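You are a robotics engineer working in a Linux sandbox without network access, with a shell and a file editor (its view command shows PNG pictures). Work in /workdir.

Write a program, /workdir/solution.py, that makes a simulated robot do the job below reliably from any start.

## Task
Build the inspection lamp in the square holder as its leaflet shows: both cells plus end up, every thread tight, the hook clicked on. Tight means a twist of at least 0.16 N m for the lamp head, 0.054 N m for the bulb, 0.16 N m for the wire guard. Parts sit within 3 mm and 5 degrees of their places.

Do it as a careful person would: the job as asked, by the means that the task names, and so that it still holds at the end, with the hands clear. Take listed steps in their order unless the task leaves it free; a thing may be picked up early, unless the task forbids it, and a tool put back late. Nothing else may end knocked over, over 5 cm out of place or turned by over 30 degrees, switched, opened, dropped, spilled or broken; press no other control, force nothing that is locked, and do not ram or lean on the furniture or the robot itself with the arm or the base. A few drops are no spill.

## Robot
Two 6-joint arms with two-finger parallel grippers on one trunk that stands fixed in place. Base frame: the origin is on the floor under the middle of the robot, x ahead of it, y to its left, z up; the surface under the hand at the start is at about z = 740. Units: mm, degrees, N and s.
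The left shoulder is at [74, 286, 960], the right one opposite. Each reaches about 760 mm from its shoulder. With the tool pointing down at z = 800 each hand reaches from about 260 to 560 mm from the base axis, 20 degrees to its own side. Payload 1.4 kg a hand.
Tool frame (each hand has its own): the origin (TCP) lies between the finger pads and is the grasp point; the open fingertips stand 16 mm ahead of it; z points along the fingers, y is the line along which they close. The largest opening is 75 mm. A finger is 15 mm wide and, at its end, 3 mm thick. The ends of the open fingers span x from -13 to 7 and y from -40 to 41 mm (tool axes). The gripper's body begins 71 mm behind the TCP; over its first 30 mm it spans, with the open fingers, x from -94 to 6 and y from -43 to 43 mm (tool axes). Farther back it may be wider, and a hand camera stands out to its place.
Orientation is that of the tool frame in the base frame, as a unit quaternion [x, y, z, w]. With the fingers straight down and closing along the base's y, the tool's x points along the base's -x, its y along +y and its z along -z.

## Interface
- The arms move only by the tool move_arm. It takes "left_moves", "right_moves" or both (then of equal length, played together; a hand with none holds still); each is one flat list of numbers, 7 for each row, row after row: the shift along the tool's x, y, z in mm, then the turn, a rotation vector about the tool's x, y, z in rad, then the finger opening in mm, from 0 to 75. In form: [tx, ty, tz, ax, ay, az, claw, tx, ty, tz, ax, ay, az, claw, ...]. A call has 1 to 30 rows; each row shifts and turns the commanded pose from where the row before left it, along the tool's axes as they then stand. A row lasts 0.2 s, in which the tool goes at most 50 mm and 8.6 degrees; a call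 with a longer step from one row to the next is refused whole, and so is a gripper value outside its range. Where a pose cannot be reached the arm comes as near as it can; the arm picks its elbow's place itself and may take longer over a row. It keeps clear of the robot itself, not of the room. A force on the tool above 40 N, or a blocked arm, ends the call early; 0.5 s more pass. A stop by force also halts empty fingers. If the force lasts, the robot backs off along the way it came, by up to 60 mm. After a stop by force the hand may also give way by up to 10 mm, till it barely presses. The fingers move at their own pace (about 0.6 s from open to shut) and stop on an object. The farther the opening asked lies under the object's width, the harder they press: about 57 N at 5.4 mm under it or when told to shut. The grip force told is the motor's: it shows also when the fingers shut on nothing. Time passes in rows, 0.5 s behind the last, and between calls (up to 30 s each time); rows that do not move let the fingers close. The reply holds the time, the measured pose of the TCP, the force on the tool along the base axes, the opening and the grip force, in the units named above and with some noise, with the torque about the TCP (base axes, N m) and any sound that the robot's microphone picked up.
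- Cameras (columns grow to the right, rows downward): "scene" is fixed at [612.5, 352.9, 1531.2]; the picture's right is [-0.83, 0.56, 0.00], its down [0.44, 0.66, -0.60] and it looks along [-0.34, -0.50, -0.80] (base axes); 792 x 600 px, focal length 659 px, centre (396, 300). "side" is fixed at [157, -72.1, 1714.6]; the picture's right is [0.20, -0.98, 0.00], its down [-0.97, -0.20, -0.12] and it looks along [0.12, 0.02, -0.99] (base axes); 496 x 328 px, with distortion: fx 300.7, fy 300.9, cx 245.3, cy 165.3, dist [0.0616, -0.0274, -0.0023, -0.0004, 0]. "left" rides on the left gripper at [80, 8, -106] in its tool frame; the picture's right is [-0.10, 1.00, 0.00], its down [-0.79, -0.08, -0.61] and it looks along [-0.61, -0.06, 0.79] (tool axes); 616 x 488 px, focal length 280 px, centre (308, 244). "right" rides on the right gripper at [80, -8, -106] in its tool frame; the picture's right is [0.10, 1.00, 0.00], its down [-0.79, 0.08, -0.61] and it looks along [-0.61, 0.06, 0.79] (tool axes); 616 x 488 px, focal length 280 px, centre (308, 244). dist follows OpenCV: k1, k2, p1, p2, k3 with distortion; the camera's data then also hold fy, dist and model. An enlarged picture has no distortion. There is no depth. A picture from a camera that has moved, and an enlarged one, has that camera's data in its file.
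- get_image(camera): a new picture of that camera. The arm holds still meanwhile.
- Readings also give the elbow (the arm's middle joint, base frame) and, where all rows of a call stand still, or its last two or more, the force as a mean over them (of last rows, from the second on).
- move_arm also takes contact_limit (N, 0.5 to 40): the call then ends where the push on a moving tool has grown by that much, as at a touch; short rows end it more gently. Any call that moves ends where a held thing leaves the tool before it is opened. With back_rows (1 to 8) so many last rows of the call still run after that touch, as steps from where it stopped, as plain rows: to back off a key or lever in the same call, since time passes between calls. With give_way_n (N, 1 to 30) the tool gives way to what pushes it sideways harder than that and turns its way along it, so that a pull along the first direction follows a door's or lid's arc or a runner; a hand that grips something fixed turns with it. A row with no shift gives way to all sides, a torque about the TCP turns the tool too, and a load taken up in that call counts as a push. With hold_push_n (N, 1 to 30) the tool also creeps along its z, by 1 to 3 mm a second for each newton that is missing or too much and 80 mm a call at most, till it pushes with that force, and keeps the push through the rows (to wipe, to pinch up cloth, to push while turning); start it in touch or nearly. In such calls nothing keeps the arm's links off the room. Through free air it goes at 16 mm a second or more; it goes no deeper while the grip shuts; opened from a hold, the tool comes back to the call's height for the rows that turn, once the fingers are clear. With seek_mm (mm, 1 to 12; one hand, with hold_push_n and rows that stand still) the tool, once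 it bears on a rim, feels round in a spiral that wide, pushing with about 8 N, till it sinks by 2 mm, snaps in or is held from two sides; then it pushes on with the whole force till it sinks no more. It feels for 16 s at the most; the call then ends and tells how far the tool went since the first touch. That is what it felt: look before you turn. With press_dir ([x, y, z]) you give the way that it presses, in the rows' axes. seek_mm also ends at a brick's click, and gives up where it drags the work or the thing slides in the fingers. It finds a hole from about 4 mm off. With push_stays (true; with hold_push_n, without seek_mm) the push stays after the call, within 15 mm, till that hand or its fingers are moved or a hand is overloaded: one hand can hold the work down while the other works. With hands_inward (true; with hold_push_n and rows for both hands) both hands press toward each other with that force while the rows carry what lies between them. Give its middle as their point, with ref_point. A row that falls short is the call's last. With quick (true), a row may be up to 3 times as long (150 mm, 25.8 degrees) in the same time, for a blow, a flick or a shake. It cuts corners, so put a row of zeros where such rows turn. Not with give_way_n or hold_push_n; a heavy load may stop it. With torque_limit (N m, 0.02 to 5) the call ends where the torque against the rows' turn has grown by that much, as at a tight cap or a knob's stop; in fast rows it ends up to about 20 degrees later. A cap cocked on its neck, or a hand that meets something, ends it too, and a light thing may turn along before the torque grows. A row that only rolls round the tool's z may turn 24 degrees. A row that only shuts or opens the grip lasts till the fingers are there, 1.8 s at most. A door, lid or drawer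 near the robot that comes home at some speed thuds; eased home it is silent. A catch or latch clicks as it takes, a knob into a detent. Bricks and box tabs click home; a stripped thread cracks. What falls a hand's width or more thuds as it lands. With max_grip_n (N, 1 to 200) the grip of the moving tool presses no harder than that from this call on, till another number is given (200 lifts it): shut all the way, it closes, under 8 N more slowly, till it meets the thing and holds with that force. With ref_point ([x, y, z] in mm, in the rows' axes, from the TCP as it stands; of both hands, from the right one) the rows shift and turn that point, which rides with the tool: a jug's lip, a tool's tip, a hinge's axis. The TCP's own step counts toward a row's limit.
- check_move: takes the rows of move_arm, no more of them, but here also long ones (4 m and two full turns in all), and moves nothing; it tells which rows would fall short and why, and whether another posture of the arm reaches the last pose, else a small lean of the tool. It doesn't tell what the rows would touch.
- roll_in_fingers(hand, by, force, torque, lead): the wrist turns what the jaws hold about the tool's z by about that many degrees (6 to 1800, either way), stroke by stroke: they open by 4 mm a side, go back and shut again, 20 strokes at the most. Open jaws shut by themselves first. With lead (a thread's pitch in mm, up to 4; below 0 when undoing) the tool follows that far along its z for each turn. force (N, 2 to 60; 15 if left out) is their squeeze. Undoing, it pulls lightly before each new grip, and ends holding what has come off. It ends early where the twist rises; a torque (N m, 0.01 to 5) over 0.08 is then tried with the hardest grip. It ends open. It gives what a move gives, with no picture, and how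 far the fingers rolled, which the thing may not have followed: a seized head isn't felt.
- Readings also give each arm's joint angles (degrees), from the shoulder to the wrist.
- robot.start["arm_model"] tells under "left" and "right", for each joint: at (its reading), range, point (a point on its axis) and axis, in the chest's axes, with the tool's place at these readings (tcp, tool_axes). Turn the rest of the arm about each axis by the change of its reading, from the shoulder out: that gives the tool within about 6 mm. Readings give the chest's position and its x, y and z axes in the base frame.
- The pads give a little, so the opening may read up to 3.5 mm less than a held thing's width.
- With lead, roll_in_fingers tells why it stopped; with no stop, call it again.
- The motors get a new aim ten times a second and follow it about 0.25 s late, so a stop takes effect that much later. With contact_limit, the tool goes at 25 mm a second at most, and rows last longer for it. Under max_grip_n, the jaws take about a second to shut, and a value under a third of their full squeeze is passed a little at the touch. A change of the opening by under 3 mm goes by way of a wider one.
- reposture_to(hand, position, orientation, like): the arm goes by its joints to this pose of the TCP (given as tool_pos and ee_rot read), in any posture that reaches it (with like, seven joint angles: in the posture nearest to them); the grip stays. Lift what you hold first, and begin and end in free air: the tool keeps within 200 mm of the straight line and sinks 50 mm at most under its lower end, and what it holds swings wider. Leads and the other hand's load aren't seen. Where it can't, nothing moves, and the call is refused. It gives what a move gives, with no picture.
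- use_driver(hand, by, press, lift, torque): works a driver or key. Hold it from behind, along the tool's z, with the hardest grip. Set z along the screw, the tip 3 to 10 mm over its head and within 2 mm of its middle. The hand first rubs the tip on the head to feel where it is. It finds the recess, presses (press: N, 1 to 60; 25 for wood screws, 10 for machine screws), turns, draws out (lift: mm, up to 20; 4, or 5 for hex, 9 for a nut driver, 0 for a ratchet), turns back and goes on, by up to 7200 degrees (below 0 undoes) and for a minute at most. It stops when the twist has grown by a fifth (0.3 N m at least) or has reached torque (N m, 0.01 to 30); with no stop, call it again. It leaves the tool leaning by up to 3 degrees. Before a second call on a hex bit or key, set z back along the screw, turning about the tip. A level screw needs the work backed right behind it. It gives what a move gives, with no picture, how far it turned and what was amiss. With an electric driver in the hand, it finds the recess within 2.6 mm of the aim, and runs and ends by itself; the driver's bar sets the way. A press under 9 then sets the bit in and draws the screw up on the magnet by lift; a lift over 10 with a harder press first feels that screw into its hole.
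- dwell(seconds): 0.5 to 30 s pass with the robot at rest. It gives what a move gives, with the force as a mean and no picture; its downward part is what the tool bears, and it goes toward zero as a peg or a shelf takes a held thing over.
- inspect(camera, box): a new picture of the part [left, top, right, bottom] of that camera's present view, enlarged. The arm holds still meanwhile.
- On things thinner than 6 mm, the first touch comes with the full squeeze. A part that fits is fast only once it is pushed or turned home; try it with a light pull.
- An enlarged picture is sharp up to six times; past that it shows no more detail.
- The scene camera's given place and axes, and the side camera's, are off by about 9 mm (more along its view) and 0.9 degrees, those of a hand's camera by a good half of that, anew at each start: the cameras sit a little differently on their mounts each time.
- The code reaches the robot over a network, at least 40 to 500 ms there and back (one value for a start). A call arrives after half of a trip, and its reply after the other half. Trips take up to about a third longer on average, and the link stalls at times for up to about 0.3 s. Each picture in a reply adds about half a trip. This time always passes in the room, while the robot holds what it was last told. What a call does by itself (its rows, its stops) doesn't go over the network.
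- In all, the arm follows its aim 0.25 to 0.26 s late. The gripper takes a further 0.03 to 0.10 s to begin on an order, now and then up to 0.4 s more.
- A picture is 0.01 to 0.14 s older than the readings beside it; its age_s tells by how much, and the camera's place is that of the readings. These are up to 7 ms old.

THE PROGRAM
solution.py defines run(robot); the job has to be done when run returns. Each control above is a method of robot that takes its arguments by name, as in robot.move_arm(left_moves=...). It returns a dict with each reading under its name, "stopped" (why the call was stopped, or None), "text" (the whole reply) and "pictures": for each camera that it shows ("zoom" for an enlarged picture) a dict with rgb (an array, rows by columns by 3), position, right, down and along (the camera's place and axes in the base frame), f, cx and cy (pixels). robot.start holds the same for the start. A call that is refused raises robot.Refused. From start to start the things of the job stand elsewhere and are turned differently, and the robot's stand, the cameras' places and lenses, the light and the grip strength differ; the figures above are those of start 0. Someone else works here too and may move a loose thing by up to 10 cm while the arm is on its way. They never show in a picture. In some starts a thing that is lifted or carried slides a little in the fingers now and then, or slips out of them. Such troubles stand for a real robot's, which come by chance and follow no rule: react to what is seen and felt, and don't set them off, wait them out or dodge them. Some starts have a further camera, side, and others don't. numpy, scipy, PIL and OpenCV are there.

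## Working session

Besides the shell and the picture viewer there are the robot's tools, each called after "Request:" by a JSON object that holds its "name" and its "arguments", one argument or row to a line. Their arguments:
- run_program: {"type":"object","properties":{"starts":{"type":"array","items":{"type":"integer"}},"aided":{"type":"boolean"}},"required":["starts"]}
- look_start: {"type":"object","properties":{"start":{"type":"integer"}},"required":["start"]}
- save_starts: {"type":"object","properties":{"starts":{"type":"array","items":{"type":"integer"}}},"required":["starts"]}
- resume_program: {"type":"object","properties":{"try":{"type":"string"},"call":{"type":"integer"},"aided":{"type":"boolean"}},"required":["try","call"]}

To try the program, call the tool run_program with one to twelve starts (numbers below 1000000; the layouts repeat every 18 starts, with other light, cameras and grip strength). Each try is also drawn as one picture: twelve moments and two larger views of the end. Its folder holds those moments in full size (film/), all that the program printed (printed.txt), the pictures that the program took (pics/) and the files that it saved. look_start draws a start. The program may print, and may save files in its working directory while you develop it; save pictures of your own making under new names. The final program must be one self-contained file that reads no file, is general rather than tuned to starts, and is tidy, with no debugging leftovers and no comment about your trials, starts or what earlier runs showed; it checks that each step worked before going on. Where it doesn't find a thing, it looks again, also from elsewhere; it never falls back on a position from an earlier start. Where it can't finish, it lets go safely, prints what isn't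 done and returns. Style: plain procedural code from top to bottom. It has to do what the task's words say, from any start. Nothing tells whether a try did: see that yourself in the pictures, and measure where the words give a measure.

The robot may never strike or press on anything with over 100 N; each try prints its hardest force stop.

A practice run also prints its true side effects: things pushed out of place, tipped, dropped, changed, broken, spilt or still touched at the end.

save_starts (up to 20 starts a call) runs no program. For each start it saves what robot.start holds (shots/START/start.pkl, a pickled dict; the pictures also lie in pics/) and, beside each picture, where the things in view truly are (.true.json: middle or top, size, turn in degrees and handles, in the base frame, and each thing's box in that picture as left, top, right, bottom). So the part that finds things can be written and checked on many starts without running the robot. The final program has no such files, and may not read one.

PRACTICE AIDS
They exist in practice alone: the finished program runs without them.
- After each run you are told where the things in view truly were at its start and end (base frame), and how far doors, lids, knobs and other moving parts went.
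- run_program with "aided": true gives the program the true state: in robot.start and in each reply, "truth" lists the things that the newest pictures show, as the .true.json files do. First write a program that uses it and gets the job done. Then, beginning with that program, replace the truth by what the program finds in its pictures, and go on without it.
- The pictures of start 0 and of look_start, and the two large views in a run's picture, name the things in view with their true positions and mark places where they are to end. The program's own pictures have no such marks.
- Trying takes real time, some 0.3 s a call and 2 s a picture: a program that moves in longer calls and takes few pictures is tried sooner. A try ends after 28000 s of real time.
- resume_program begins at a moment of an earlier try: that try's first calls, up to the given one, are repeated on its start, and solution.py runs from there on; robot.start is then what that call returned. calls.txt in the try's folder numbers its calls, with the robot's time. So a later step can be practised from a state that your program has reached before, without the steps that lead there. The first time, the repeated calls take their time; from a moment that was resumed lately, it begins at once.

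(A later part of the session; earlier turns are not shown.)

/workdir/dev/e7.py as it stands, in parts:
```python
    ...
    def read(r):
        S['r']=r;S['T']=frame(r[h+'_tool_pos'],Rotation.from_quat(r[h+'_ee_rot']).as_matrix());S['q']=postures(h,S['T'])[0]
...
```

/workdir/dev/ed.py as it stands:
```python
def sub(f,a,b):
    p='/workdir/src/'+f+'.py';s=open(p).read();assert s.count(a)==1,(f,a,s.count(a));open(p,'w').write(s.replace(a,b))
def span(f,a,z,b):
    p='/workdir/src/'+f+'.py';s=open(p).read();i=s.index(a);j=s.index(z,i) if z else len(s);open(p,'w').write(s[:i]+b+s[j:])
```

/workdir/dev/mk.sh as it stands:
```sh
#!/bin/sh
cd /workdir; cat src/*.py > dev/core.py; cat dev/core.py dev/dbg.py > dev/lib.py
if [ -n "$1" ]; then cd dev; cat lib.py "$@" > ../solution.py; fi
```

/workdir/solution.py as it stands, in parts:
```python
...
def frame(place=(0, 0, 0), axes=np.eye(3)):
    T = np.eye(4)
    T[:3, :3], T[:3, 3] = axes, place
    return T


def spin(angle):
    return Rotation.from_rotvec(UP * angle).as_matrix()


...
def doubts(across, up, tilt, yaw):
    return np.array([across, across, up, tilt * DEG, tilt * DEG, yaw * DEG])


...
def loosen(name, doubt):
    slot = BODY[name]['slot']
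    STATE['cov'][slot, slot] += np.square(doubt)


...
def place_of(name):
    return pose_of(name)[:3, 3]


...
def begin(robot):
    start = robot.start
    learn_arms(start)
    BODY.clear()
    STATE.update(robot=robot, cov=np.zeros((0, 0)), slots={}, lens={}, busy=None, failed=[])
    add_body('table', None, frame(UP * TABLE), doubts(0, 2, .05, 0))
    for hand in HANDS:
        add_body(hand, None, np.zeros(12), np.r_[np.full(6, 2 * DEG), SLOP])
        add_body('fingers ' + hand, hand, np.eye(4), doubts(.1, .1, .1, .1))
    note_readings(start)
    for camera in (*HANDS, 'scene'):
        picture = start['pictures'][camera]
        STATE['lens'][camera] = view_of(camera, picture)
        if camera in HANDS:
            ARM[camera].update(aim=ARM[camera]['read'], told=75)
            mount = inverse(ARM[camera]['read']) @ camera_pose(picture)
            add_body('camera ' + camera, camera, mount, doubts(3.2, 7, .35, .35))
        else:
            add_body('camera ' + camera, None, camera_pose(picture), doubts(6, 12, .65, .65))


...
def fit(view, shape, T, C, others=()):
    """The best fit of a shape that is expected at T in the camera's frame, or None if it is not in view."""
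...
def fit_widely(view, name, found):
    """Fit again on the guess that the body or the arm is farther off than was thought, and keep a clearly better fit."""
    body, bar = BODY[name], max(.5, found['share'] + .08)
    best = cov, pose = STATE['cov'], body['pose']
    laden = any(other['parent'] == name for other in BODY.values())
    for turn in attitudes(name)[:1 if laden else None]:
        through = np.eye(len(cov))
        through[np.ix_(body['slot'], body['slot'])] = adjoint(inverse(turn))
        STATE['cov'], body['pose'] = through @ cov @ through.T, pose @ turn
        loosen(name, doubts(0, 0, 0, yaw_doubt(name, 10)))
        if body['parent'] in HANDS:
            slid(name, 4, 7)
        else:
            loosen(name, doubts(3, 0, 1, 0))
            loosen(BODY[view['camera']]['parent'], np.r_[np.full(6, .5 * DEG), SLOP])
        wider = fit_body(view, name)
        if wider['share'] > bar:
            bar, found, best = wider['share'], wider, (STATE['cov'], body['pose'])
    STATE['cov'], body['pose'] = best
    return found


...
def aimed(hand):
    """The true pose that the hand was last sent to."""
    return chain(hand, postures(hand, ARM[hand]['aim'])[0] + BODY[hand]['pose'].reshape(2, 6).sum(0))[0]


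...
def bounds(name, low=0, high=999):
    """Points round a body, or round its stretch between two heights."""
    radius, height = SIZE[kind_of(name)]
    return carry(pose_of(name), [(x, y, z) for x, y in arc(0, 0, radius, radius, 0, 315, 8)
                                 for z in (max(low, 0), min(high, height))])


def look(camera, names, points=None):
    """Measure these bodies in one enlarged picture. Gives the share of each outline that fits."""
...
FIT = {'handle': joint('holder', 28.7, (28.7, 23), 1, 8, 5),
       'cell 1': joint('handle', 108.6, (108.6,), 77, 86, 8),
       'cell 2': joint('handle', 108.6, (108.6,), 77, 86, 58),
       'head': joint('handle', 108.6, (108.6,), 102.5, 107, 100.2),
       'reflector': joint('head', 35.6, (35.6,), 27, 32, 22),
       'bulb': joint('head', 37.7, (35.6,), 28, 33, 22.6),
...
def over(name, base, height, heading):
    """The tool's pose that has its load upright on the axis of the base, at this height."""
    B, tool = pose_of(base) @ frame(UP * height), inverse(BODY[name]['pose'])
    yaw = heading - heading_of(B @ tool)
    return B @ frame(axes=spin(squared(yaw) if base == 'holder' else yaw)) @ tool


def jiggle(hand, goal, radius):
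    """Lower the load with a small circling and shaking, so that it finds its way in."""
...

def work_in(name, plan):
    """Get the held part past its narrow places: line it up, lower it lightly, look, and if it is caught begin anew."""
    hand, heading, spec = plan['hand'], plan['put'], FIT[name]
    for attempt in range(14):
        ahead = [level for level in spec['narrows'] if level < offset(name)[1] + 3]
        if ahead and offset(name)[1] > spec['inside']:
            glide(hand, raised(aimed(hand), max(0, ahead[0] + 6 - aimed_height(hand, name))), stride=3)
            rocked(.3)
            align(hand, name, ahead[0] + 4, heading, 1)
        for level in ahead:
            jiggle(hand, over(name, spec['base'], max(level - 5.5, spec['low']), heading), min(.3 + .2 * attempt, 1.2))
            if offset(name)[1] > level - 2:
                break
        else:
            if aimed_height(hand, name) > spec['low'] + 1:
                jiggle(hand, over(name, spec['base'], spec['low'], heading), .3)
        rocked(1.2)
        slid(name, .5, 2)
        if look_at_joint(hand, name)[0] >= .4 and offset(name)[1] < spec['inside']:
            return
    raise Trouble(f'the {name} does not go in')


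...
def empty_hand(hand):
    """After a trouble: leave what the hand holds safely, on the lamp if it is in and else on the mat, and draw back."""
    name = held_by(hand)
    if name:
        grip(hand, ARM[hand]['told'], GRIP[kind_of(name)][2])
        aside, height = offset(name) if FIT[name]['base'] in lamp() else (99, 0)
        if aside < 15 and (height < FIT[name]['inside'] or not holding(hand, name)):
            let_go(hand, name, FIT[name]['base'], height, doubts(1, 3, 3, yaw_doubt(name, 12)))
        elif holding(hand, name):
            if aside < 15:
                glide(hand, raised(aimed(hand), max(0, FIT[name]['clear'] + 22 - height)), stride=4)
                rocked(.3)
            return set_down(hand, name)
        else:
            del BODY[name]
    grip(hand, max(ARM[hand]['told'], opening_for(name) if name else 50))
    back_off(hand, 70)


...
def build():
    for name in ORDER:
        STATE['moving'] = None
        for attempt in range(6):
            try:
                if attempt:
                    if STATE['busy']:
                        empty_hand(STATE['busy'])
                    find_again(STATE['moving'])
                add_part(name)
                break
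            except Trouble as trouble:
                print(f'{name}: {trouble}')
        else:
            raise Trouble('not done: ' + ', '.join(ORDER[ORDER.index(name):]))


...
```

View /workdir/pics/a.png

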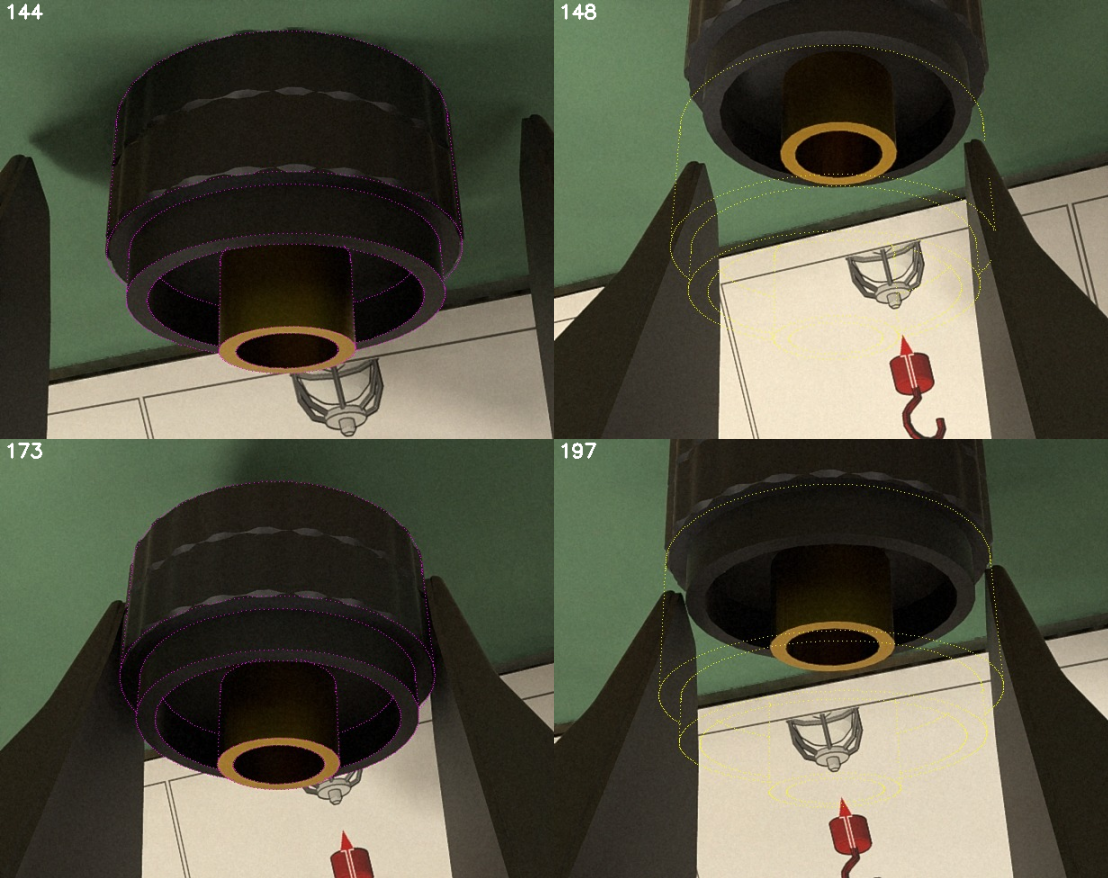

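```bash
cd /workdir/runs; for d in 019* 02*; do [ -f $d/log.txt ] && { n=$(grep -c TROUBLE $d/log.txt); echo "$d $n: $(grep TROUBLE $d/log.txt | sed 's/.*TROUBLE//; s/the commanded.*//; s/|.*//' | cut -c1-100 | sed 's/the \(left\|right\) arm stopped: stopped in row//' | tr '\n' ';' | cut -c1-330)"; }; done; du -sh /workdir/runs; df -h /workdir | tail -1
```

```text
020_start1 0: 
021_start1 0: 
022_start36 3:  the handle does not go in ; the handle does not stand where it was put ; the globe is not where it was ;
022_start37 2:  the head does not get tight ; the head does not get tight ;
022_start38 0: 
022_start46 0: 
022_start52 1:  the globe does not go in ;
022_start53 1:   7 (right hand): the held thing left the tool; ;
023_start57 1:  the cell 1 is not where it was ;
023_start58 1:  the globe does not go in ;
023_start59 0: 
023_start60 8:  the cell 1 is not where it was ; the cell 2 sticks out of the handle ; the fingers missed the cell 2 ; the fingers missed the cell 2 ; the fingers missed the cell 2 ; the cell 2 is not where it was ; the fingers missed the cell 2 ; not done: cell 2, head, reflector, bulb, globe, guard, hook ;
023_start61 1:  the cell 1 is not where it was ;
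023_start62 0: 
023_start63 2:  the globe does not go in ; the globe is not where it was ;
023_start65 0: 
023_start66 0: 
023_start67 0: 
023_start68 0: 
023_start69 1:  the cell 1 is not where it was ;
024_start73 1:  the globe is not where it was ;
024_start76 0: 
024_start77 0: 
024_start81 0: 
024_start82 5:  the head is not seen in the hand ;  1 (left hand): the held thing left the tool; ;  7 (left hand): the held thing left the tool; ; the head is not seen in the hand ;  1 (left hand): the held thing left the tool; ;
024_start87 0: 
13G	/workdir/runs
/dev/vda        252G   14G   68G  18% /
```

```bash
cd /workdir/dev; cp -r ../src /workdir/dev/src_bak1; cat > /tmp/e.py <<'EOF'
from ed import *
sub('j_steps','''def work_in(name, plan):''','''def lead_in(hand, name, level, heading, attempt):
    """How far from its joint's axis a part is aimed. Pressed on an edge, the soft arm strays the way that its fingers
    lean, so a part that is aimed short slides into the opening. The globe has to go over the loose reflector."""
    short, middle = (0, .8, -.8, 1.6)[attempt % 4], np.zeros(3)
    if name == 'globe':
        short += 1.6
        if level == FIT[name]['narrows'][0]:
            loosen('reflector', doubts(.6, 0, .3, 0))
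            look(hand, ['reflector'], np.r_[bounds('reflector'), bounds('head')])
            short, middle = short + .6, (place_of('reflector') - place_of('head')) * (1, 1, 0)
    return frame(middle - short * spin(heading)[:, 0])


def work_in(name, plan):''')
sub('j_steps','''            jiggle(hand, over(name, spec['base'], max(level - 5.5, spec['low']), heading), min(.3 + .2 * attempt, 1.2))
''','''            aside = lead_in(hand, name, level, heading, attempt)
            jiggle(hand, aside @ over(name, spec['base'], max(level - 5.5, spec['low']), heading),
                   min(.3 + .15 * attempt, 1.2))
''')
sub('j_steps','for attempt in range(6):','for attempt in range(10):')
sub('j_steps','''    """After a trouble: leave what the hand holds safely, on the lamp if it is in and else on the mat, and draw back."""''','''    """After a trouble: leave what the hand holds on the lamp if it is in, else on the mat, and draw back."""''')
sub('e_vision','''    """Fit again on the guess that the body or the arm is farther off than was thought, and keep a clearly better fit."""''','''    """Fit again on the guess that the body or the arm is farther off than was thought; keep a clearly better fit."""''')
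sub('d_filter',"busy=None, failed=[])","busy=None, moving=None, clicked=False,\n                 failed=[])")
EOF
python3 /tmp/e.py 2>&1 || (cp /tmp/e.py e_tmp.py; python3 e_tmp.py); ./mk.sh w.py; awk 'length>120{print FILENAME": "FNR}' ../src/*.py; python3 -c "import ast;ast.parse(open('/workdir/solution.py').read())"; grep -n -B12 -A25 "left the tool" ../runs/022_start53/log.txt | cut -c1-200 | grep -v "see scene" | head -50
```

```text
Traceback (most recent call last):
  File "/tmp/e.py", line 1, in <module>
    from ed import *
ModuleNotFoundError: No module named 'ed'
100-[67] jiggle r 0 guard at [  42.96 -104.84    0.54] tilt [-0.  -0.2] sd [0.6, -0.2, -0.2]
101-[70]    see right guard 0.81 moved [ 0.4 -2.1  0.4 -0.1  0.   0. ]
102-[70] PLAN guard [370.  56. 739.] -> [458. -66. 866.] right tilt 40 pick 48 put 30 swing 90..-29 cpu 23
103-[70] PLAN hook [ 391. -238.  739.] -> [458. -66. 945.] right tilt 25 pick 60 put 30 swing 30..30 cpu 24
104-[70] PLAN handle [ 476. -218.  739.] -> [458. -65. 743.] right tilt 25 pick 21 put 30 swing 30..30 cpu 25
105-[70] >> pick_up ['handle'] t 101.0
106-[72]    see right handle 0.79 moved [-3.8  1.6 -4.1  0.2  0.5  0.1]
107-[74]    see right handle 0.80 moved [ 1.4  0.7 -0.3 -0.1  0.1  0.3]
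108-[76]    see right handle 0.79 moved [ 0.  -0.4  0.1 -0.1 -0.  -0. ]
109-[77] gripped 36.3 24.0
110-[79]    see right handle 0.80 moved [ 0.3  0.5  0.1 -0.1  0.1 -0. ]
111-[79] >> bring ['handle'] t 120.1
112:[80]   text: stopped in row 7 (right hand): the held thing left the tool; the commanded pose is now the measured one
113:[80] TROUBLE the right arm stopped: stopped in row 7 (right hand): the held thing left the tool; the commanded pose is now the measured one | 
114:handle: the right arm stopped: stopped in row 7 (right hand): the held thing left the tool; the commanded pose is now the measured one
115-[80] >> empty_hand ['right'] t 122.7
116-[81] gripped 0.0 0.0
117-[83] >> find_again ['handle'] t 128.2
118-[83] >> park ['right'] t 128.2
119-[84] viewpoint scene None True t 131.8 cpu 26
130-[91] FOUND handle camera scene [ 467. -218.  740.] | handle[475.0, -213.0] z740.0 t0 y-22.0
132-[92] PART handle t 131.8
133-[92] CHECKPOINT 92
134-[92] PLAN handle [ 467. -218.  740.] -> [458. -66. 744.] right tilt 20 pick 11 put 30 swing 30..30 cpu 30
135-[92] PLAN cell 1 [526. 139. 739.] -> [458. -66. 821.] left tilt 25 pick -19 put -42 swing -42..-42 cpu 30
136-[92] PLAN cell 2 [443. 198. 739.] -> [458. -66. 821.] left tilt 25 pick -14 put -42 swing -42..-42 cpu 31
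137-[92] PLAN head [328. 161. 739.] -> [458. -66. 844.] right tilt 20 pick 69 put 30 swing 90..-29 cpu 32
138-[92] PLAN reflector [465.  69. 739.] -> [458. -66. 866.] right tilt 15 pick 42 put 30 swing 30..30 cpu 33
139-[92] PLAN bulb [567.  29. 739.] -> [458. -66. 867.] left tilt 40 pick -38 put -42 swing 17..-102 cpu 34
```

```bash
cd /workdir; grep -c lead_in solution.py; rm -f dev/e_tmp.py; rm -rf runs/00* runs/01[0-8]*/s0*.pkl 2>/dev/null; du -sh runs
```

```text
2
11G	runs
```

Request:
{"name": "run_program", "arguments": {
  "starts": [100,101,102,103,104,105,106,107,108,109,110,111],
  "aided": true
}}

```text
start 100: the program ran to its end; ended at 989 s after 471 calls; force stops 0; side effects: none; picture: runs/025_start100/film.png
truly, at the start (base frame, mm): lamp handle middle [372.0, 10.0, 794.0], turned 3.0 degrees; dry cell middle [521.0, 170.0, 765.0], turned -137.0 degrees; dry cell middle [357.0, 134.0, 765.0], turned 157.0 degrees; reflector middle [294.0, -150.0, 748.0], turned -80.0 degrees; lamp globe middle [510.0, 62.0, 774.0], turned 15.0 degrees; lamp head middle [607.0, 127.0, 758.0], turned 136.0 degrees; bulb middle [456.0, -112.0, 765.0], turned -26.0 degrees; wire guard middle [532.0, -189.0, 783.0], turned -6.0 degrees; swivel hook middle [394.0, 61.0, 767.0], turned 3.0 degrees; red scrap tray middle [365.0, 350.0, 752.0], turned -87.0 degrees; black thumb nut middle [465.0, 469.0, 876.0], turned -90.0 degrees; stripped gear middle [515.0, 365.0, 754.0], turned -90.0 degrees; gearbox cover middle [465.0, 530.0, 858.0], turned -90.0 degrees; yellow banana plug middle [541.0, -379.0, 747.0], turned 90.0 degrees; yellow patch lead middle [395.0, -457.0, 743.0]
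truly, at the end (base frame, mm): lamp handle middle [465.0, -10.0, 799.0], turned 1.0 degrees; dry cell middle [465.0, -10.0, 828.0], turned -153.0 degrees; dry cell middle [465.0, -10.0, 778.0], turned 133.0 degrees; reflector middle [465.0, -10.0, 875.0], turned -4.0 degrees; lamp globe middle [465.0, -10.0, 901.0], turned 58.0 degrees; lamp head middle [465.0, -10.0, 863.0], turned 117.0 degrees; bulb middle [465.0, -10.0, 893.0], turned -57.0 degrees; wire guard middle [465.0, -10.0, 911.0], turned 24.0 degrees; swivel hook middle [465.0, -10.0, 975.0], turned -10.0 degrees; black thumb nut middle [465.0, 469.0, 876.0], turned -90.0 degrees; gearbox cover middle [465.0, 530.0, 858.0], turned -90.0 degrees; yellow patch lead middle [395.0, -457.0, 743.0]; red scrap tray middle [365.0, 350.0, 752.0], turned -87.0 degrees; stripped gear middle [515.0, 365.0, 754.0], turned -90.0 degrees; yellow banana plug middle [541.0, -535.0, 747.0], turned 90.0 degrees; yellow banana plug middle [541.0, -379.0, 747.0], turned 90.0 degrees
the guard is not seen over its place || ['The lamp is built.'] t 989.0

start 101: the program ran to its end; ended at 842 s after 437 calls; force stops 0; side effects: none; picture: runs/025_start101/film.png
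truly, at the start (base frame, mm): lamp handle middle [344.0, 50.0, 794.0], turned 81.0 degrees; dry cell middle [399.0, 116.0, 765.0], turned 122.0 degrees; dry cell middle [251.0, -2.0, 765.0], turned -85.0 degrees; reflector middle [507.0, -106.0, 748.0], turned -143.0 degrees; lamp globe middle [462.0, -204.0, 774.0], turned -56.0 degrees; lamp head middle [269.0, -120.0, 758.0], turned 99.0 degrees; bulb middle [434.0, -5.0, 765.0], turned -90.0 degrees; wire guard middle [465.0, -307.0, 783.0], turned -47.0 degrees; swivel hook middle [371.0, -193.0, 767.0], turned -63.0 degrees; black thumb nut middle [365.0, 369.0, 876.0], turned -90.0 degrees; gearbox cover middle [365.0, 430.0, 858.0], turned -90.0 degrees; red scrap tray middle [265.0, 250.0, 752.0], turned -87.0 degrees; stripped gear middle [415.0, 265.0, 754.0], turned -90.0 degrees; yellow banana plug middle [441.0, -479.0, 747.0], turned 90.0 degrees; lamp leaflet middle [662.0, -89.0, 873.0], turned -89.0 degrees; yellow patch lead middle [295.0, -557.0, 743.0]
truly, at the end (base frame, mm): lamp handle middle [365.0, -110.0, 799.0], turned 91.0 degrees; dry cell middle [366.0, -110.0, 778.0], turned 100.0 degrees; dry cell middle [364.0, -110.0, 828.0], turned -137.0 degrees; reflector middle [364.0, -110.0, 875.0], turned -158.0 degrees; lamp globe middle [365.0, -109.0, 901.0], turned -17.0 degrees; lamp head middle [365.0, -110.0, 863.0], turned 52.0 degrees; bulb middle [365.0, -110.0, 894.0], turned -75.0 degrees; wire guard middle [365.0, -110.0, 911.0], turned -15.0 degrees; swivel hook middle [365.0, -110.0, 975.0], turned -130.0 degrees; gearbox cover middle [365.0, 430.0, 858.0], turned -90.0 degrees; black thumb nut middle [365.0, 369.0, 876.0], turned -90.0 degrees; yellow patch lead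 middle [295.0, -557.0, 743.0]; yellow banana plug middle [441.0, -479.0, 747.0], turned 90.0 degrees; red scrap tray middle [265.0, 250.0, 752.0], turned -87.0 degrees; stripped gear middle [415.0, 265.0, 754.0], turned -90.0 degrees; yellow banana plug middle [441.0, -635.0, 747.0], turned 90.0 degrees
 || ['The lamp is built.'] t 841.8

start 102: the program ran to its end; ended at 1023 s after 472 calls; force stops 0; side effects: none; picture: runs/025_start102/film.png
truly, at the start (base frame, mm): lamp handle middle [429.0, 165.0, 794.0], turned -54.0 degrees; dry cell middle [461.0, 328.0, 765.0], turned 108.0 degrees; dry cell middle [364.0, 10.0, 765.0], turned -5.0 degrees; reflector middle [605.0, 6.0, 748.0], turned 179.0 degrees; lamp globe middle [573.0, -72.0, 774.0], turned 41.0 degrees; lamp head middle [587.0, 245.0, 758.0], turned 127.0 degrees; bulb middle [422.0, 229.0, 765.0], turned -72.0 degrees; wire guard middle [532.0, -169.0, 783.0], turned 164.0 degrees; swivel hook middle [432.0, -109.0, 767.0], turned -75.0 degrees; black thumb nut middle [465.0, 519.0, 876.0], turned -90.0 degrees; gearbox cover middle [465.0, 580.0, 858.0], turned -90.0 degrees; red scrap tray middle [365.0, 400.0, 752.0], turned -87.0 degrees; yellow patch lead middle [395.0, -407.0, 743.0]; stripped gear middle [515.0, 415.0, 754.0], turned -90.0 degrees; yellow banana plug middle [541.0, -485.0, 747.0], turned 90.0 degrees; blue banana plug middle [541.0, -532.0, 747.0], turned 90.0 degrees
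truly, at the end (base frame, mm): lamp handle middle [465.0, 40.0, 799.0], turned -89.0 degrees; dry cell middle [465.0, 40.0, 828.0], turned 72.0 degrees; dry cell middle [464.0, 40.0, 778.0], turned -31.0 degrees; reflector middle [465.0, 40.0, 875.0], turned -166.0 degrees; lamp globe middle [465.0, 40.0, 901.0], turned 25.0 degrees; lamp head middle [465.0, 40.0, 863.0], turned 102.0 degrees; bulb middle [465.0, 40.0, 894.0], turned -90.0 degrees; wire guard middle [465.0, 40.0, 911.0], turned -171.0 degrees; swivel hook middle [465.0, 40.0, 975.0], turned -113.0 degrees; black thumb nut middle [465.0, 519.0, 876.0], turned -90.0 degrees; gearbox cover middle [465.0, 580.0, 858.0], turned -90.0 degrees; red scrap tray middle [365.0, 400.0, 752.0], turned -87.0 degrees; yellow patch lead middle [395.0, -407.0, 743.0]; stripped gear middle [515.0, 415.0, 754.0], turned -90.0 degrees; yellow banana plug middle [541.0, -485.0, 747.0], turned 90.0 degrees; blue banana plug middle [541.0, -532.0, 747.0], turned 90.0 degrees
 || ['The lamp is built.'] t 1022.5

start 103: the program ran to its end; ended at 1032 s after 437 calls; force stops 0; side effects: none; picture: runs/025_start103/film.png
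truly, at the start (base frame, mm): lamp handle middle [408.0, -4.0, 794.0], turned -57.0 degrees; dry cell middle [544.0, 126.0, 765.0], turned -53.0 degrees; dry cell middle [404.0, 196.0, 765.0], turned -116.0 degrees; reflector middle [558.0, 60.0, 748.0], turned 101.0 degrees; lamp globe middle [339.0, -104.0, 774.0], turned 177.0 degrees; lamp head middle [258.0, 15.0, 758.0], turned -97.0 degrees; bulb middle [312.0, 257.0, 765.0], turned -23.0 degrees; wire guard middle [505.0, -114.0, 783.0], turned -75.0 degrees; swivel hook middle [260.0, -69.0, 767.0], turned 115.0 degrees; red scrap tray middle [315.0, 450.0, 752.0], turned -87.0 degrees; stripped gear middle [465.0, 465.0, 754.0], turned -90.0 degrees; yellow banana plug middle [491.0, -279.0, 747.0], turned 90.0 degrees; yellow patch lead middle [345.0, -357.0, 743.0]; black thumb nut middle [415.0, 569.0, 876.0], turned -90.0 degrees; lamp leaflet middle [725.0, 135.0, 873.0], turned -88.0 degrees
truly, at the end (base frame, mm): lamp handle middle [415.0, 90.0, 799.0], turned -89.0 degrees; dry cell middle [416.0, 90.0, 828.0], turned -55.0 degrees; dry cell middle [415.0, 90.0, 778.0], turned -140.0 degrees; reflector middle [414.0, 90.0, 875.0], turned 117.0 degrees; lamp globe middle [415.0, 90.0, 901.0], turned -169.0 degrees; lamp head middle [415.0, 90.0, 863.0], turned 153.0 degrees; bulb middle [415.0, 90.0, 894.0], turned -38.0 degrees; wire guard middle [415.0, 90.0, 911.0], turned -48.0 degrees; swivel hook middle [415.0, 90.0, 975.0], turned 82.0 degrees; black thumb nut middle [415.0, 569.0, 876.0], turned -90.0 degrees; red scrap tray middle [315.0, 450.0, 752.0], turned -87.0 degrees; gearbox cover middle [415.0, 630.0, 858.0], turned -90.0 degrees; yellow patch lead middle [345.0, -357.0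, 743.0]; stripped gear middle [465.0, 465.0, 754.0], turned -90.0 degrees; yellow banana plug middle [491.0, -435.0, 747.0], turned 90.0 degrees; blue banana plug middle [491.0, -482.0, 747.0], turned 90.0 degrees
 || ['The lamp is built.'] t 1031.7

start 104: the program ran to its end; ended at 922 s after 482 calls; force stops 0; side effects: none; picture: runs/025_start104/film.png
truly, at the start (base frame, mm): lamp handle middle [535.0, -5.0, 794.0], turned -160.0 degrees; dry cell middle [389.0, 124.0, 765.0], turned 171.0 degrees; dry cell middle [495.0, 136.0, 765.0], turned 128.0 degrees; reflector middle [401.0, -81.0, 748.0], turned -158.0 degrees; lamp globe middle [241.0, -155.0, 774.0], turned 168.0 degrees; lamp head middle [476.0, 73.0, 758.0], turned -83.0 degrees; bulb middle [414.0, 219.0, 765.0], turned -133.0 degrees; wire guard middle [529.0, -115.0, 783.0], turned -152.0 degrees; swivel hook middle [327.0, 166.0, 767.0], turned 167.0 degrees; red scrap tray middle [315.0, 400.0, 752.0], turned -87.0 degrees; black thumb nut middle [415.0, 519.0, 876.0], turned -90.0 degrees; stripped gear middle [465.0, 415.0, 754.0], turned -90.0 degrees; yellow banana plug middle [491.0, -329.0, 747.0], turned 90.0 degrees; yellow patch lead middle [345.0, -407.0, 743.0]; gearbox cover middle [415.0, 580.0, 858.0], turned -90.0 degrees; lamp leaflet middle [709.0, 58.0, 873.0], turned -92.0 degrees
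truly, at the end (base frame, mm): lamp handle middle [415.0, 40.0, 799.0], turned -179.0 degrees; dry cell middle [416.0, 40.0, 828.0], turned -166.0 degrees; dry cell middle [415.0, 39.0, 778.0], turned 169.0 degrees; reflector middle [416.0, 40.0, 875.0], turned -160.0 degrees; lamp globe middle [416.0, 40.0, 901.0], turned -131.0 degrees; lamp head middle [415.0, 40.0, 863.0], turned -109.0 degrees; bulb middle [415.0, 40.0, 894.0], turned -153.0 degrees; wire guard middle [415.0, 40.0, 911.0], turned -167.0 degrees; swivel hook middle [415.0, 40.0, 975.0], turned 157.0 degrees; black thumb nut middle [415.0, 519.0, 876.0], turned -90.0 degrees; yellow patch lead middle [345.0, -407.0, 743.0]; gearbox cover middle [415.0, 580.0, 858.0], turned -90.0 degrees; red scrap tray middle [315.0, 400.0, 752.0], turned -87.0 degrees; yellow banana plug middle [491.0, -485.0, 747.0], turned 90.0 degrees; blue banana plug middle [491.0, -532.0, 747.0], turned 90.0 degrees; yellow banana plug middle [491.0, -329.0, 747.0], turned 90.0 degrees
 || ['The lamp is built.'] t 922.4

start 105: the program ran to its end; ended at 868 s after 460 calls; force stops 0; side effects: none; picture: runs/025_start105/film.png
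truly, at the start (base frame, mm): lamp handle middle [551.0, 5.0, 794.0], turned 76.0 degrees; dry cell middle [585.0, 99.0, 765.0], turned -141.0 degrees; dry cell middle [486.0, 78.0, 765.0], turned 158.0 degrees; reflector middle [380.0, -173.0, 748.0], turned -45.0 degrees; lamp globe middle [494.0, -212.0, 774.0], turned 38.0 degrees; lamp head middle [372.0, 173.0, 758.0], turned 0.0 degrees; bulb middle [365.0, -2.0, 765.0], turned -30.0 degrees; wire guard middle [583.0, -214.0, 783.0], turned -162.0 degrees; swivel hook middle [535.0, -115.0, 767.0], turned 99.0 degrees; red scrap tray middle [365.0, 350.0, 752.0], turned -87.0 degrees; yellow banana plug middle [541.0, -379.0, 747.0], turned 90.0 degrees; yellow patch lead middle [395.0, -457.0, 743.0]; stripped gear middle [515.0, 365.0, 754.0], turned -90.0 degrees; black thumb nut middle [465.0, 469.0, 876.0], turned -90.0 degrees; yellow banana plug middle [541.0, -535.0, 747.0], turned 90.0 degrees
truly, at the end (base frame, mm): lamp handle middle [465.0, -10.0, 799.0], turned 91.0 degrees; dry cell middle [465.0, -9.0, 828.0], turned -156.0 degrees; dry cell middle [466.0, -10.0, 778.0], turned 159.0 degrees; reflector middle [466.0, -10.0, 875.0], turned -21.0 degrees; lamp globe middle [465.0, -9.0, 901.0], turned 61.0 degrees; lamp head middle [465.0, -10.0, 863.0], turned -13.0 degrees; bulb middle [465.0, -10.0, 893.0], turned -42.0 degrees; wire guard middle [465.0, -10.0, 911.0], turned -135.0 degrees; swivel hook middle [465.0, -10.0, 975.0], turned 73.0 degrees; black thumb nut middle [465.0, 469.0, 876.0], turned -90.0 degrees; gearbox cover middle [465.0, 530.0, 858.0], turned -90.0 degrees; yellow patch lead middle [395.0, -457.0, 743.0]; red scrap tray middle [365.0, 350.0, 752.0], turned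 -87.0 degrees; stripped gear middle [515.0, 365.0, 754.0], turned -90.0 degrees; yellow banana plug middle [541.0, -379.0, 747.0], turned 90.0 degrees; yellow banana plug middle [541.0, -535.0, 747.0], turned 90.0 degrees
 || ['The lamp is built.'] t 867.5

start 106: the program ran to its end; ended at 949 s after 447 calls; force stops 0; side effects: none; picture: runs/025_start106/film.png
truly, at the start (base frame, mm): lamp handle middle [366.0, 211.0, 794.0], turned 1.0 degrees; dry cell middle [509.0, 160.0, 765.0], turned -36.0 degrees; dry cell middle [301.0, 153.0, 765.0], turned -84.0 degrees; reflector middle [325.0, 20.0, 748.0], turned -160.0 degrees; lamp globe middle [412.0, -125.0, 774.0], turned 164.0 degrees; lamp head middle [585.0, 248.0, 758.0], turned -89.0 degrees; bulb middle [323.0, -134.0, 765.0], turned 83.0 degrees; wire guard middle [597.0, -7.0, 783.0], turned -102.0 degrees; swivel hook middle [340.0, -188.0, 767.0], turned 71.0 degrees; yellow patch lead middle [395.0, -407.0, 743.0]; yellow banana plug middle [541.0, -329.0, 747.0], turned 90.0 degrees; red scrap tray middle [365.0, 400.0, 752.0], turned -87.0 degrees; stripped gear middle [515.0, 415.0, 754.0], turned -90.0 degrees
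truly, at the end (base frame, mm): lamp handle middle [465.0, 40.0, 799.0], turned 1.0 degrees; dry cell middle [465.0, 40.0, 778.0], turned -30.0 degrees; dry cell middle [465.0, 40.0, 828.0], turned -104.0 degrees; reflector middle [466.0, 40.0, 875.0], turned -143.0 degrees; lamp globe middle [466.0, 40.0, 901.0], turned -176.0 degrees; lamp head middle [465.0, 40.0, 863.0], turned -113.0 degrees; bulb middle [465.0, 40.0, 894.0], turned 112.0 degrees; wire guard middle [465.0, 40.0, 911.0], turned -99.0 degrees; swivel hook middle [465.0, 40.0, 975.0], turned 69.0 degrees; gearbox cover middle [465.0, 580.0, 858.0], turned -90.0 degrees; red scrap tray middle [365.0, 400.0, 752.0], turned -87.0 degrees; yellow patch lead middle [395.0, -407.0, 743.0]; stripped gear middle [515.0, 415.0, 754.0], turned -90.0 degrees; yellow banana plug middle [541.0, -485.0, 747.0], turned 90.0 degrees; blue banana plug middle [541.0, -532.0, 747.0], turned 90.0 degrees; yellow banana plug middle [541.0, -329.0, 747.0], turned 90.0 degrees
 || ['The lamp is built.'] t 949.0

start 107: the program ran to its end; ended at 2048 s after 1774 calls; force stops 0; side effects: none; picture: runs/025_start107/film.png
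truly, at the start (base frame, mm): lamp handle middle [484.0, -212.0, 794.0], turned -14.0 degrees; dry cell middle [531.0, 145.0, 765.0], turned -1.0 degrees; dry cell middle [448.0, 203.0, 765.0], turned -169.0 degrees; reflector middle [471.0, 75.0, 748.0], turned 72.0 degrees; lamp globe middle [516.0, -147.0, 774.0], turned -92.0 degrees; lamp head middle [334.0, 166.0, 758.0], turned -149.0 degrees; bulb middle [573.0, 36.0, 765.0], turned 72.0 degrees; wire guard middle [553.0, -66.0, 783.0], turned 167.0 degrees; swivel hook middle [399.0, -233.0, 767.0], turned 97.0 degrees; black thumb nut middle [465.0, 419.0, 876.0], turned -90.0 degrees; gearbox cover middle [465.0, 480.0, 858.0], turned -90.0 degrees; red scrap tray middle [365.0, 300.0, 752.0], turned -87.0 degrees; stripped gear middle [515.0, 315.0, 754.0], turned -90.0 degrees; yellow banana plug middle [541.0, -429.0, 747.0], turned 90.0 degrees; yellow patch lead middle [395.0, -507.0, 743.0]
truly, at the end (base frame, mm): lamp handle middle [465.0, -60.0, 799.0], turned -1.0 degrees; dry cell middle [530.0, 137.0, 753.0], turned -33.0 degrees; dry cell middle [466.0, -60.0, 778.0], turned -171.0 degrees; reflector middle [471.0, 75.0, 748.0], turned 72.0 degrees; lamp globe middle [516.0, -147.0, 774.0], turned -92.0 degrees; lamp head middle [334.0, 166.0, 758.0], turned -149.0 degrees; bulb middle [573.0, 36.0, 765.0], turned 72.0 degrees; wire guard middle [376.0, 60.0, 783.0], turned -110.0 degrees; swivel hook middle [399.0, -233.0, 767.0], turned 97.0 degrees; black thumb nut middle [465.0, 419.0, 876.0], turned -90.0 degrees; gearbox cover middle [465.0, 480.0, 858.0], turned -90.0 degrees; yellow patch lead middle [395.0, -507.0, 743.0]; red scrap tray middle [365.0, 300.0, 752.0], turned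 -87.0 degrees; yellow banana plug middle [541.0, -429.0, 747.0], turned 90.0 degrees; stripped gear middle [515.0, 315.0, 754.0], turned -90.0 degrees; yellow banana plug middle [541.0, -585.0, 747.0], turned 90.0 degrees
the left arm stopped: stopped in row 9 (left hand): the held thing left the tool; the commanded pose is now the measured one; not found: cell 2; not found: cell 2; not found: cell 2; not found: cell 2; not found: cell 2; not found: cell 2; not found: cell 2; not found: cell 2; not found: cell 2; not done: cell 2, head, reflector, bulb, globe, guard, hook || ['The lamp is not finished; not done: cell 2, head, reflector, bulb, globe, guard, hook.'] t 2047.9

start 108: the program ran to its end; ended at 188 s after 179 calls; force stops 0; side effects: none; picture: runs/025_start108/film.png
truly, at the start (base frame, mm): lamp handle middle [419.0, 104.0, 794.0], turned 10.0 degrees; dry cell middle [286.0, 190.0, 765.0], turned 165.0 degrees; dry cell middle [242.0, -40.0, 765.0], turned 84.0 degrees; reflector middle [446.0, -193.0, 748.0], turned 178.0 degrees; lamp globe middle [230.0, -199.0, 774.0], turned -81.0 degrees; lamp head middle [357.0, -187.0, 758.0], turned 163.0 degrees; bulb middle [369.0, -62.0, 770.0], turned 43.0 degrees; wire guard middle [445.0, 16.0, 783.0], turned -174.0 degrees; swivel hook middle [237.0, -263.0, 767.0], turned 57.0 degrees; red scrap tray middle [265.0, 300.0, 752.0], turned -87.0 degrees; stripped gear middle [415.0, 315.0, 754.0], turned -90.0 degrees; black thumb nut middle [365.0, 419.0, 876.0], turned -90.0 degrees; yellow banana plug middle [441.0, -429.0, 747.0], turned 90.0 degrees; lamp leaflet middle [659.0, -32.0, 873.0], turned -91.0 degrees; yellow patch lead middle [295.0, -507.0, 743.0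]
truly, at the end (base frame, mm): lamp handle middle [419.0, 104.0, 794.0], turned 10.0 degrees; dry cell middle [286.0, 190.0, 765.0], turned 165.0 degrees; dry cell middle [242.0, -40.0, 765.0], turned 84.0 degrees; reflector middle [446.0, -193.0, 748.0], turned 178.0 degrees; lamp globe middle [230.0, -199.0, 774.0], turned -81.0 degrees; lamp head middle [357.0, -187.0, 758.0], turned 163.0 degrees; bulb middle [369.0, -62.0, 770.0], turned 43.0 degrees; wire guard middle [445.0, 16.0, 783.0], turned -174.0 degrees; swivel hook middle [237.0, -263.0, 767.0], turned 57.0 degrees; black thumb nut middle [365.0, 419.0, 876.0], turned -90.0 degrees; gearbox cover middle [365.0, 480.0, 858.0], turned -90.0 degrees; yellow patch lead middle [295.0, -507.0, 743.0]; red scrap tray middle [265.0, 300.0, 752.0], turned -87.0 degrees; yellow banana plug middle [441.0, -429.0, 747.0], turned 90.0 degrees; stripped gear middle [415.0, 315.0, 754.0], turned -90.0 degrees; yellow banana plug middle [441.0, -585.0, 747.0], turned 90.0 degrees
not found: bulb, globe || ['The lamp is not finished; not found: bulb, globe.'] t 187.9

start 109: the program ran to its end; ended at 855 s after 442 calls; force stops 0; side effects: none; picture: runs/025_start109/film.png
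truly, at the start (base frame, mm): lamp handle middle [615.0, -158.0, 794.0], turned -99.0 degrees; dry cell middle [467.0, 193.0, 765.0], turned 132.0 degrees; dry cell middle [520.0, 156.0, 765.0], turned -168.0 degrees; reflector middle [504.0, -155.0, 748.0], turned 143.0 degrees; lamp globe middle [390.0, 130.0, 774.0], turned 169.0 degrees; lamp head middle [592.0, 4.0, 758.0], turned -125.0 degrees; bulb middle [576.0, 114.0, 765.0], turned -117.0 degrees; wire guard middle [510.0, -233.0, 783.0], turned 78.0 degrees; swivel hook middle [425.0, -134.0, 767.0], turned 23.0 degrees; black thumb nut middle [465.0, 419.0, 876.0], turned -90.0 degrees; gearbox cover middle [465.0, 480.0, 858.0], turned -90.0 degrees; yellow patch lead middle [395.0, -507.0, 743.0]; red scrap tray middle [365.0, 300.0, 752.0], turned -87.0 degrees; yellow banana plug middle [541.0, -429.0, 747.0], turned 90.0 degrees; yellow banana plug middle [541.0, -585.0, 747.0], turned 90.0 degrees; blue banana plug middle [541.0, -632.0, 747.0], turned 90.0 degrees
truly, at the end (base frame, mm): lamp handle middle [465.0, -60.0, 799.0], turned -89.0 degrees; dry cell middle [464.0, -59.0, 828.0], turned 107.0 degrees; dry cell middle [465.0, -60.0, 778.0], turned 169.0 degrees; reflector middle [465.0, -60.0, 875.0], turned 124.0 degrees; lamp globe middle [465.0, -59.0, 901.0], turned 145.0 degrees; lamp head middle [465.0, -60.0, 863.0], turned -136.0 degrees; bulb middle [465.0, -60.0, 894.0], turned -114.0 degrees; wire guard middle [465.0, -60.0, 911.0], turned 98.0 degrees; swivel hook middle [465.0, -60.0, 975.0], turned 28.0 degrees; black thumb nut middle [465.0, 419.0, 876.0], turned -90.0 degrees; gearbox cover middle [465.0, 480.0, 858.0], turned -90.0 degrees; yellow patch lead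 middle [395.0, -507.0, 743.0]; red scrap tray middle [365.0, 300.0, 752.0], turned -87.0 degrees; yellow banana plug middle [541.0, -429.0, 747.0], turned 90.0 degrees; yellow banana plug middle [541.0, -585.0, 747.0], turned 90.0 degrees; stripped gear middle [515.0, 315.0, 754.0], turned -90.0 degrees
 || ['The lamp is built.'] t 854.9

start 110: the program ran to its end; ended at 1180 s after 604 calls; force stops 0; side effects: none; picture: runs/025_start110/film.png
truly, at the start (base frame, mm): lamp handle middle [512.0, 74.0, 794.0], turned 173.0 degrees; dry cell middle [368.0, 212.0, 765.0], turned -126.0 degrees; dry cell middle [198.0, 49.0, 765.0], turned -1.0 degrees; reflector middle [414.0, 61.0, 748.0], turned 21.0 degrees; lamp globe middle [298.0, -37.0, 774.0], turned -79.0 degrees; lamp head middle [222.0, -28.0, 758.0], turned 168.0 degrees; bulb middle [376.0, -178.0, 765.0], turned -60.0 degrees; wire guard middle [460.0, -126.0, 783.0], turned -45.0 degrees; swivel hook middle [355.0, 92.0, 767.0], turned 71.0 degrees; red scrap tray middle [265.0, 300.0, 752.0], turned -87.0 degrees; black thumb nut middle [365.0, 419.0, 876.0], turned -90.0 degrees; stripped gear middle [415.0, 315.0, 754.0], turned -90.0 degrees; yellow banana plug middle [441.0, -429.0, 747.0], turned 90.0 degrees; lamp leaflet middle [671.0, -59.0, 873.0], turned -93.0 degrees; gearbox cover middle [365.0, 480.0, 858.0], turned -90.0 degrees; yellow patch lead middle [295.0, -507.0, 743.0]
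truly, at the end (base frame, mm): lamp handle middle [365.0, -60.0, 799.0], turned -179.0 degrees; dry cell middle [365.0, -60.0, 778.0], turned -113.0 degrees; dry cell middle [366.0, -60.0, 828.0], turned -82.0 degrees; reflector middle [365.0, -60.0, 875.0], turned -2.0 degrees; lamp globe middle [365.0, -60.0, 901.0], turned -113.0 degrees; lamp head middle [365.0, -60.0, 863.0], turned 74.0 degrees; bulb middle [365.0, -60.0, 894.0], turned -71.0 degrees; wire guard middle [365.0, -60.0, 911.0], turned -64.0 degrees; swivel hook middle [365.0, -60.0, 975.0], turned 56.0 degrees; black thumb nut middle [365.0, 419.0, 876.0], turned -90.0 degrees; gearbox cover middle [365.0, 480.0, 858.0], turned -90.0 degrees; yellow patch lead middle [295.0, -507.0, 743.0]; red scrap tray middle [265.0, 300.0, 752.0], turned -87.0 degrees; stripped gear middle [415.0, 315.0, 754.0], turned -90.0 degrees; yellow banana plug middle [441.0, -429.0, 747.0], turned 90.0 degrees; yellow banana plug middle [441.0, -585.0, 747.0], turned 90.0 degrees
the right arm stopped: stopped in row 7 (right hand): the held thing left the tool; the commanded pose is now the measured one; the cell 1 is not where it was || ['The lamp is built.'] t 1179.7

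start 111: the program ran to its end; ended at 899 s after 467 calls; force stops 0; side effects: none; picture: runs/025_start111/film.png
truly, at the start (base frame, mm): lamp handle middle [616.0, 17.0, 794.0], turned 124.0 degrees; dry cell middle [473.0, 178.0, 765.0], turned 125.0 degrees; dry cell middle [337.0, 282.0, 765.0], turned -18.0 degrees; reflector middle [624.0, -58.0, 748.0], turned -37.0 degrees; lamp globe middle [343.0, -129.0, 774.0], turned 108.0 degrees; lamp head middle [602.0, 229.0, 758.0], turned 12.0 degrees; bulb middle [560.0, 115.0, 765.0], turned -147.0 degrees; wire guard middle [463.0, -116.0, 783.0], turned -123.0 degrees; swivel hook middle [322.0, 167.0, 767.0], turned -174.0 degrees; black thumb nut middle [465.0, 519.0, 876.0], turned -90.0 degrees; gearbox cover middle [465.0, 580.0, 858.0], turned -90.0 degrees; red scrap tray middle [365.0, 400.0, 752.0], turned -87.0 degrees; stripped gear middle [515.0, 415.0, 754.0], turned -90.0 degrees; yellow banana plug middle [541.0, -329.0, 747.0], turned 90.0 degrees; yellow patch lead middle [395.0, -407.0, 743.0]
truly, at the end (base frame, mm): lamp handle middle [465.0, 40.0, 799.0], turned 91.0 degrees; dry cell middle [466.0, 40.0, 828.0], turned 118.0 degrees; dry cell middle [465.0, 41.0, 778.0], turned -39.0 degrees; reflector middle [465.0, 39.0, 875.0], turned -50.0 degrees; lamp globe middle [466.0, 39.0, 901.0], turned 133.0 degrees; lamp head middle [465.0, 40.0, 863.0], turned -11.0 degrees; bulb middle [465.0, 40.0, 894.0], turned -158.0 degrees; wire guard middle [465.0, 40.0, 911.0], turned -149.0 degrees; swivel hook middle [465.0, 40.0, 975.0], turned 110.0 degrees; black thumb nut middle [465.0, 519.0, 876.0], turned -90.0 degrees; red scrap tray middle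 [365.0, 400.0, 752.0], turned -87.0 degrees; gearbox cover middle [465.0, 580.0, 858.0], turned -90.0 degrees; yellow patch lead middle [395.0, -407.0, 743.0]; stripped gear middle [515.0, 415.0, 754.0], turned -90.0 degrees; yellow banana plug middle [541.0, -485.0, 747.0], turned 90.0 degrees; blue banana plug middle [541.0, -532.0, 747.0], turned 90.0 degrees
 || ['The lamp is built.'] t 898.5
```

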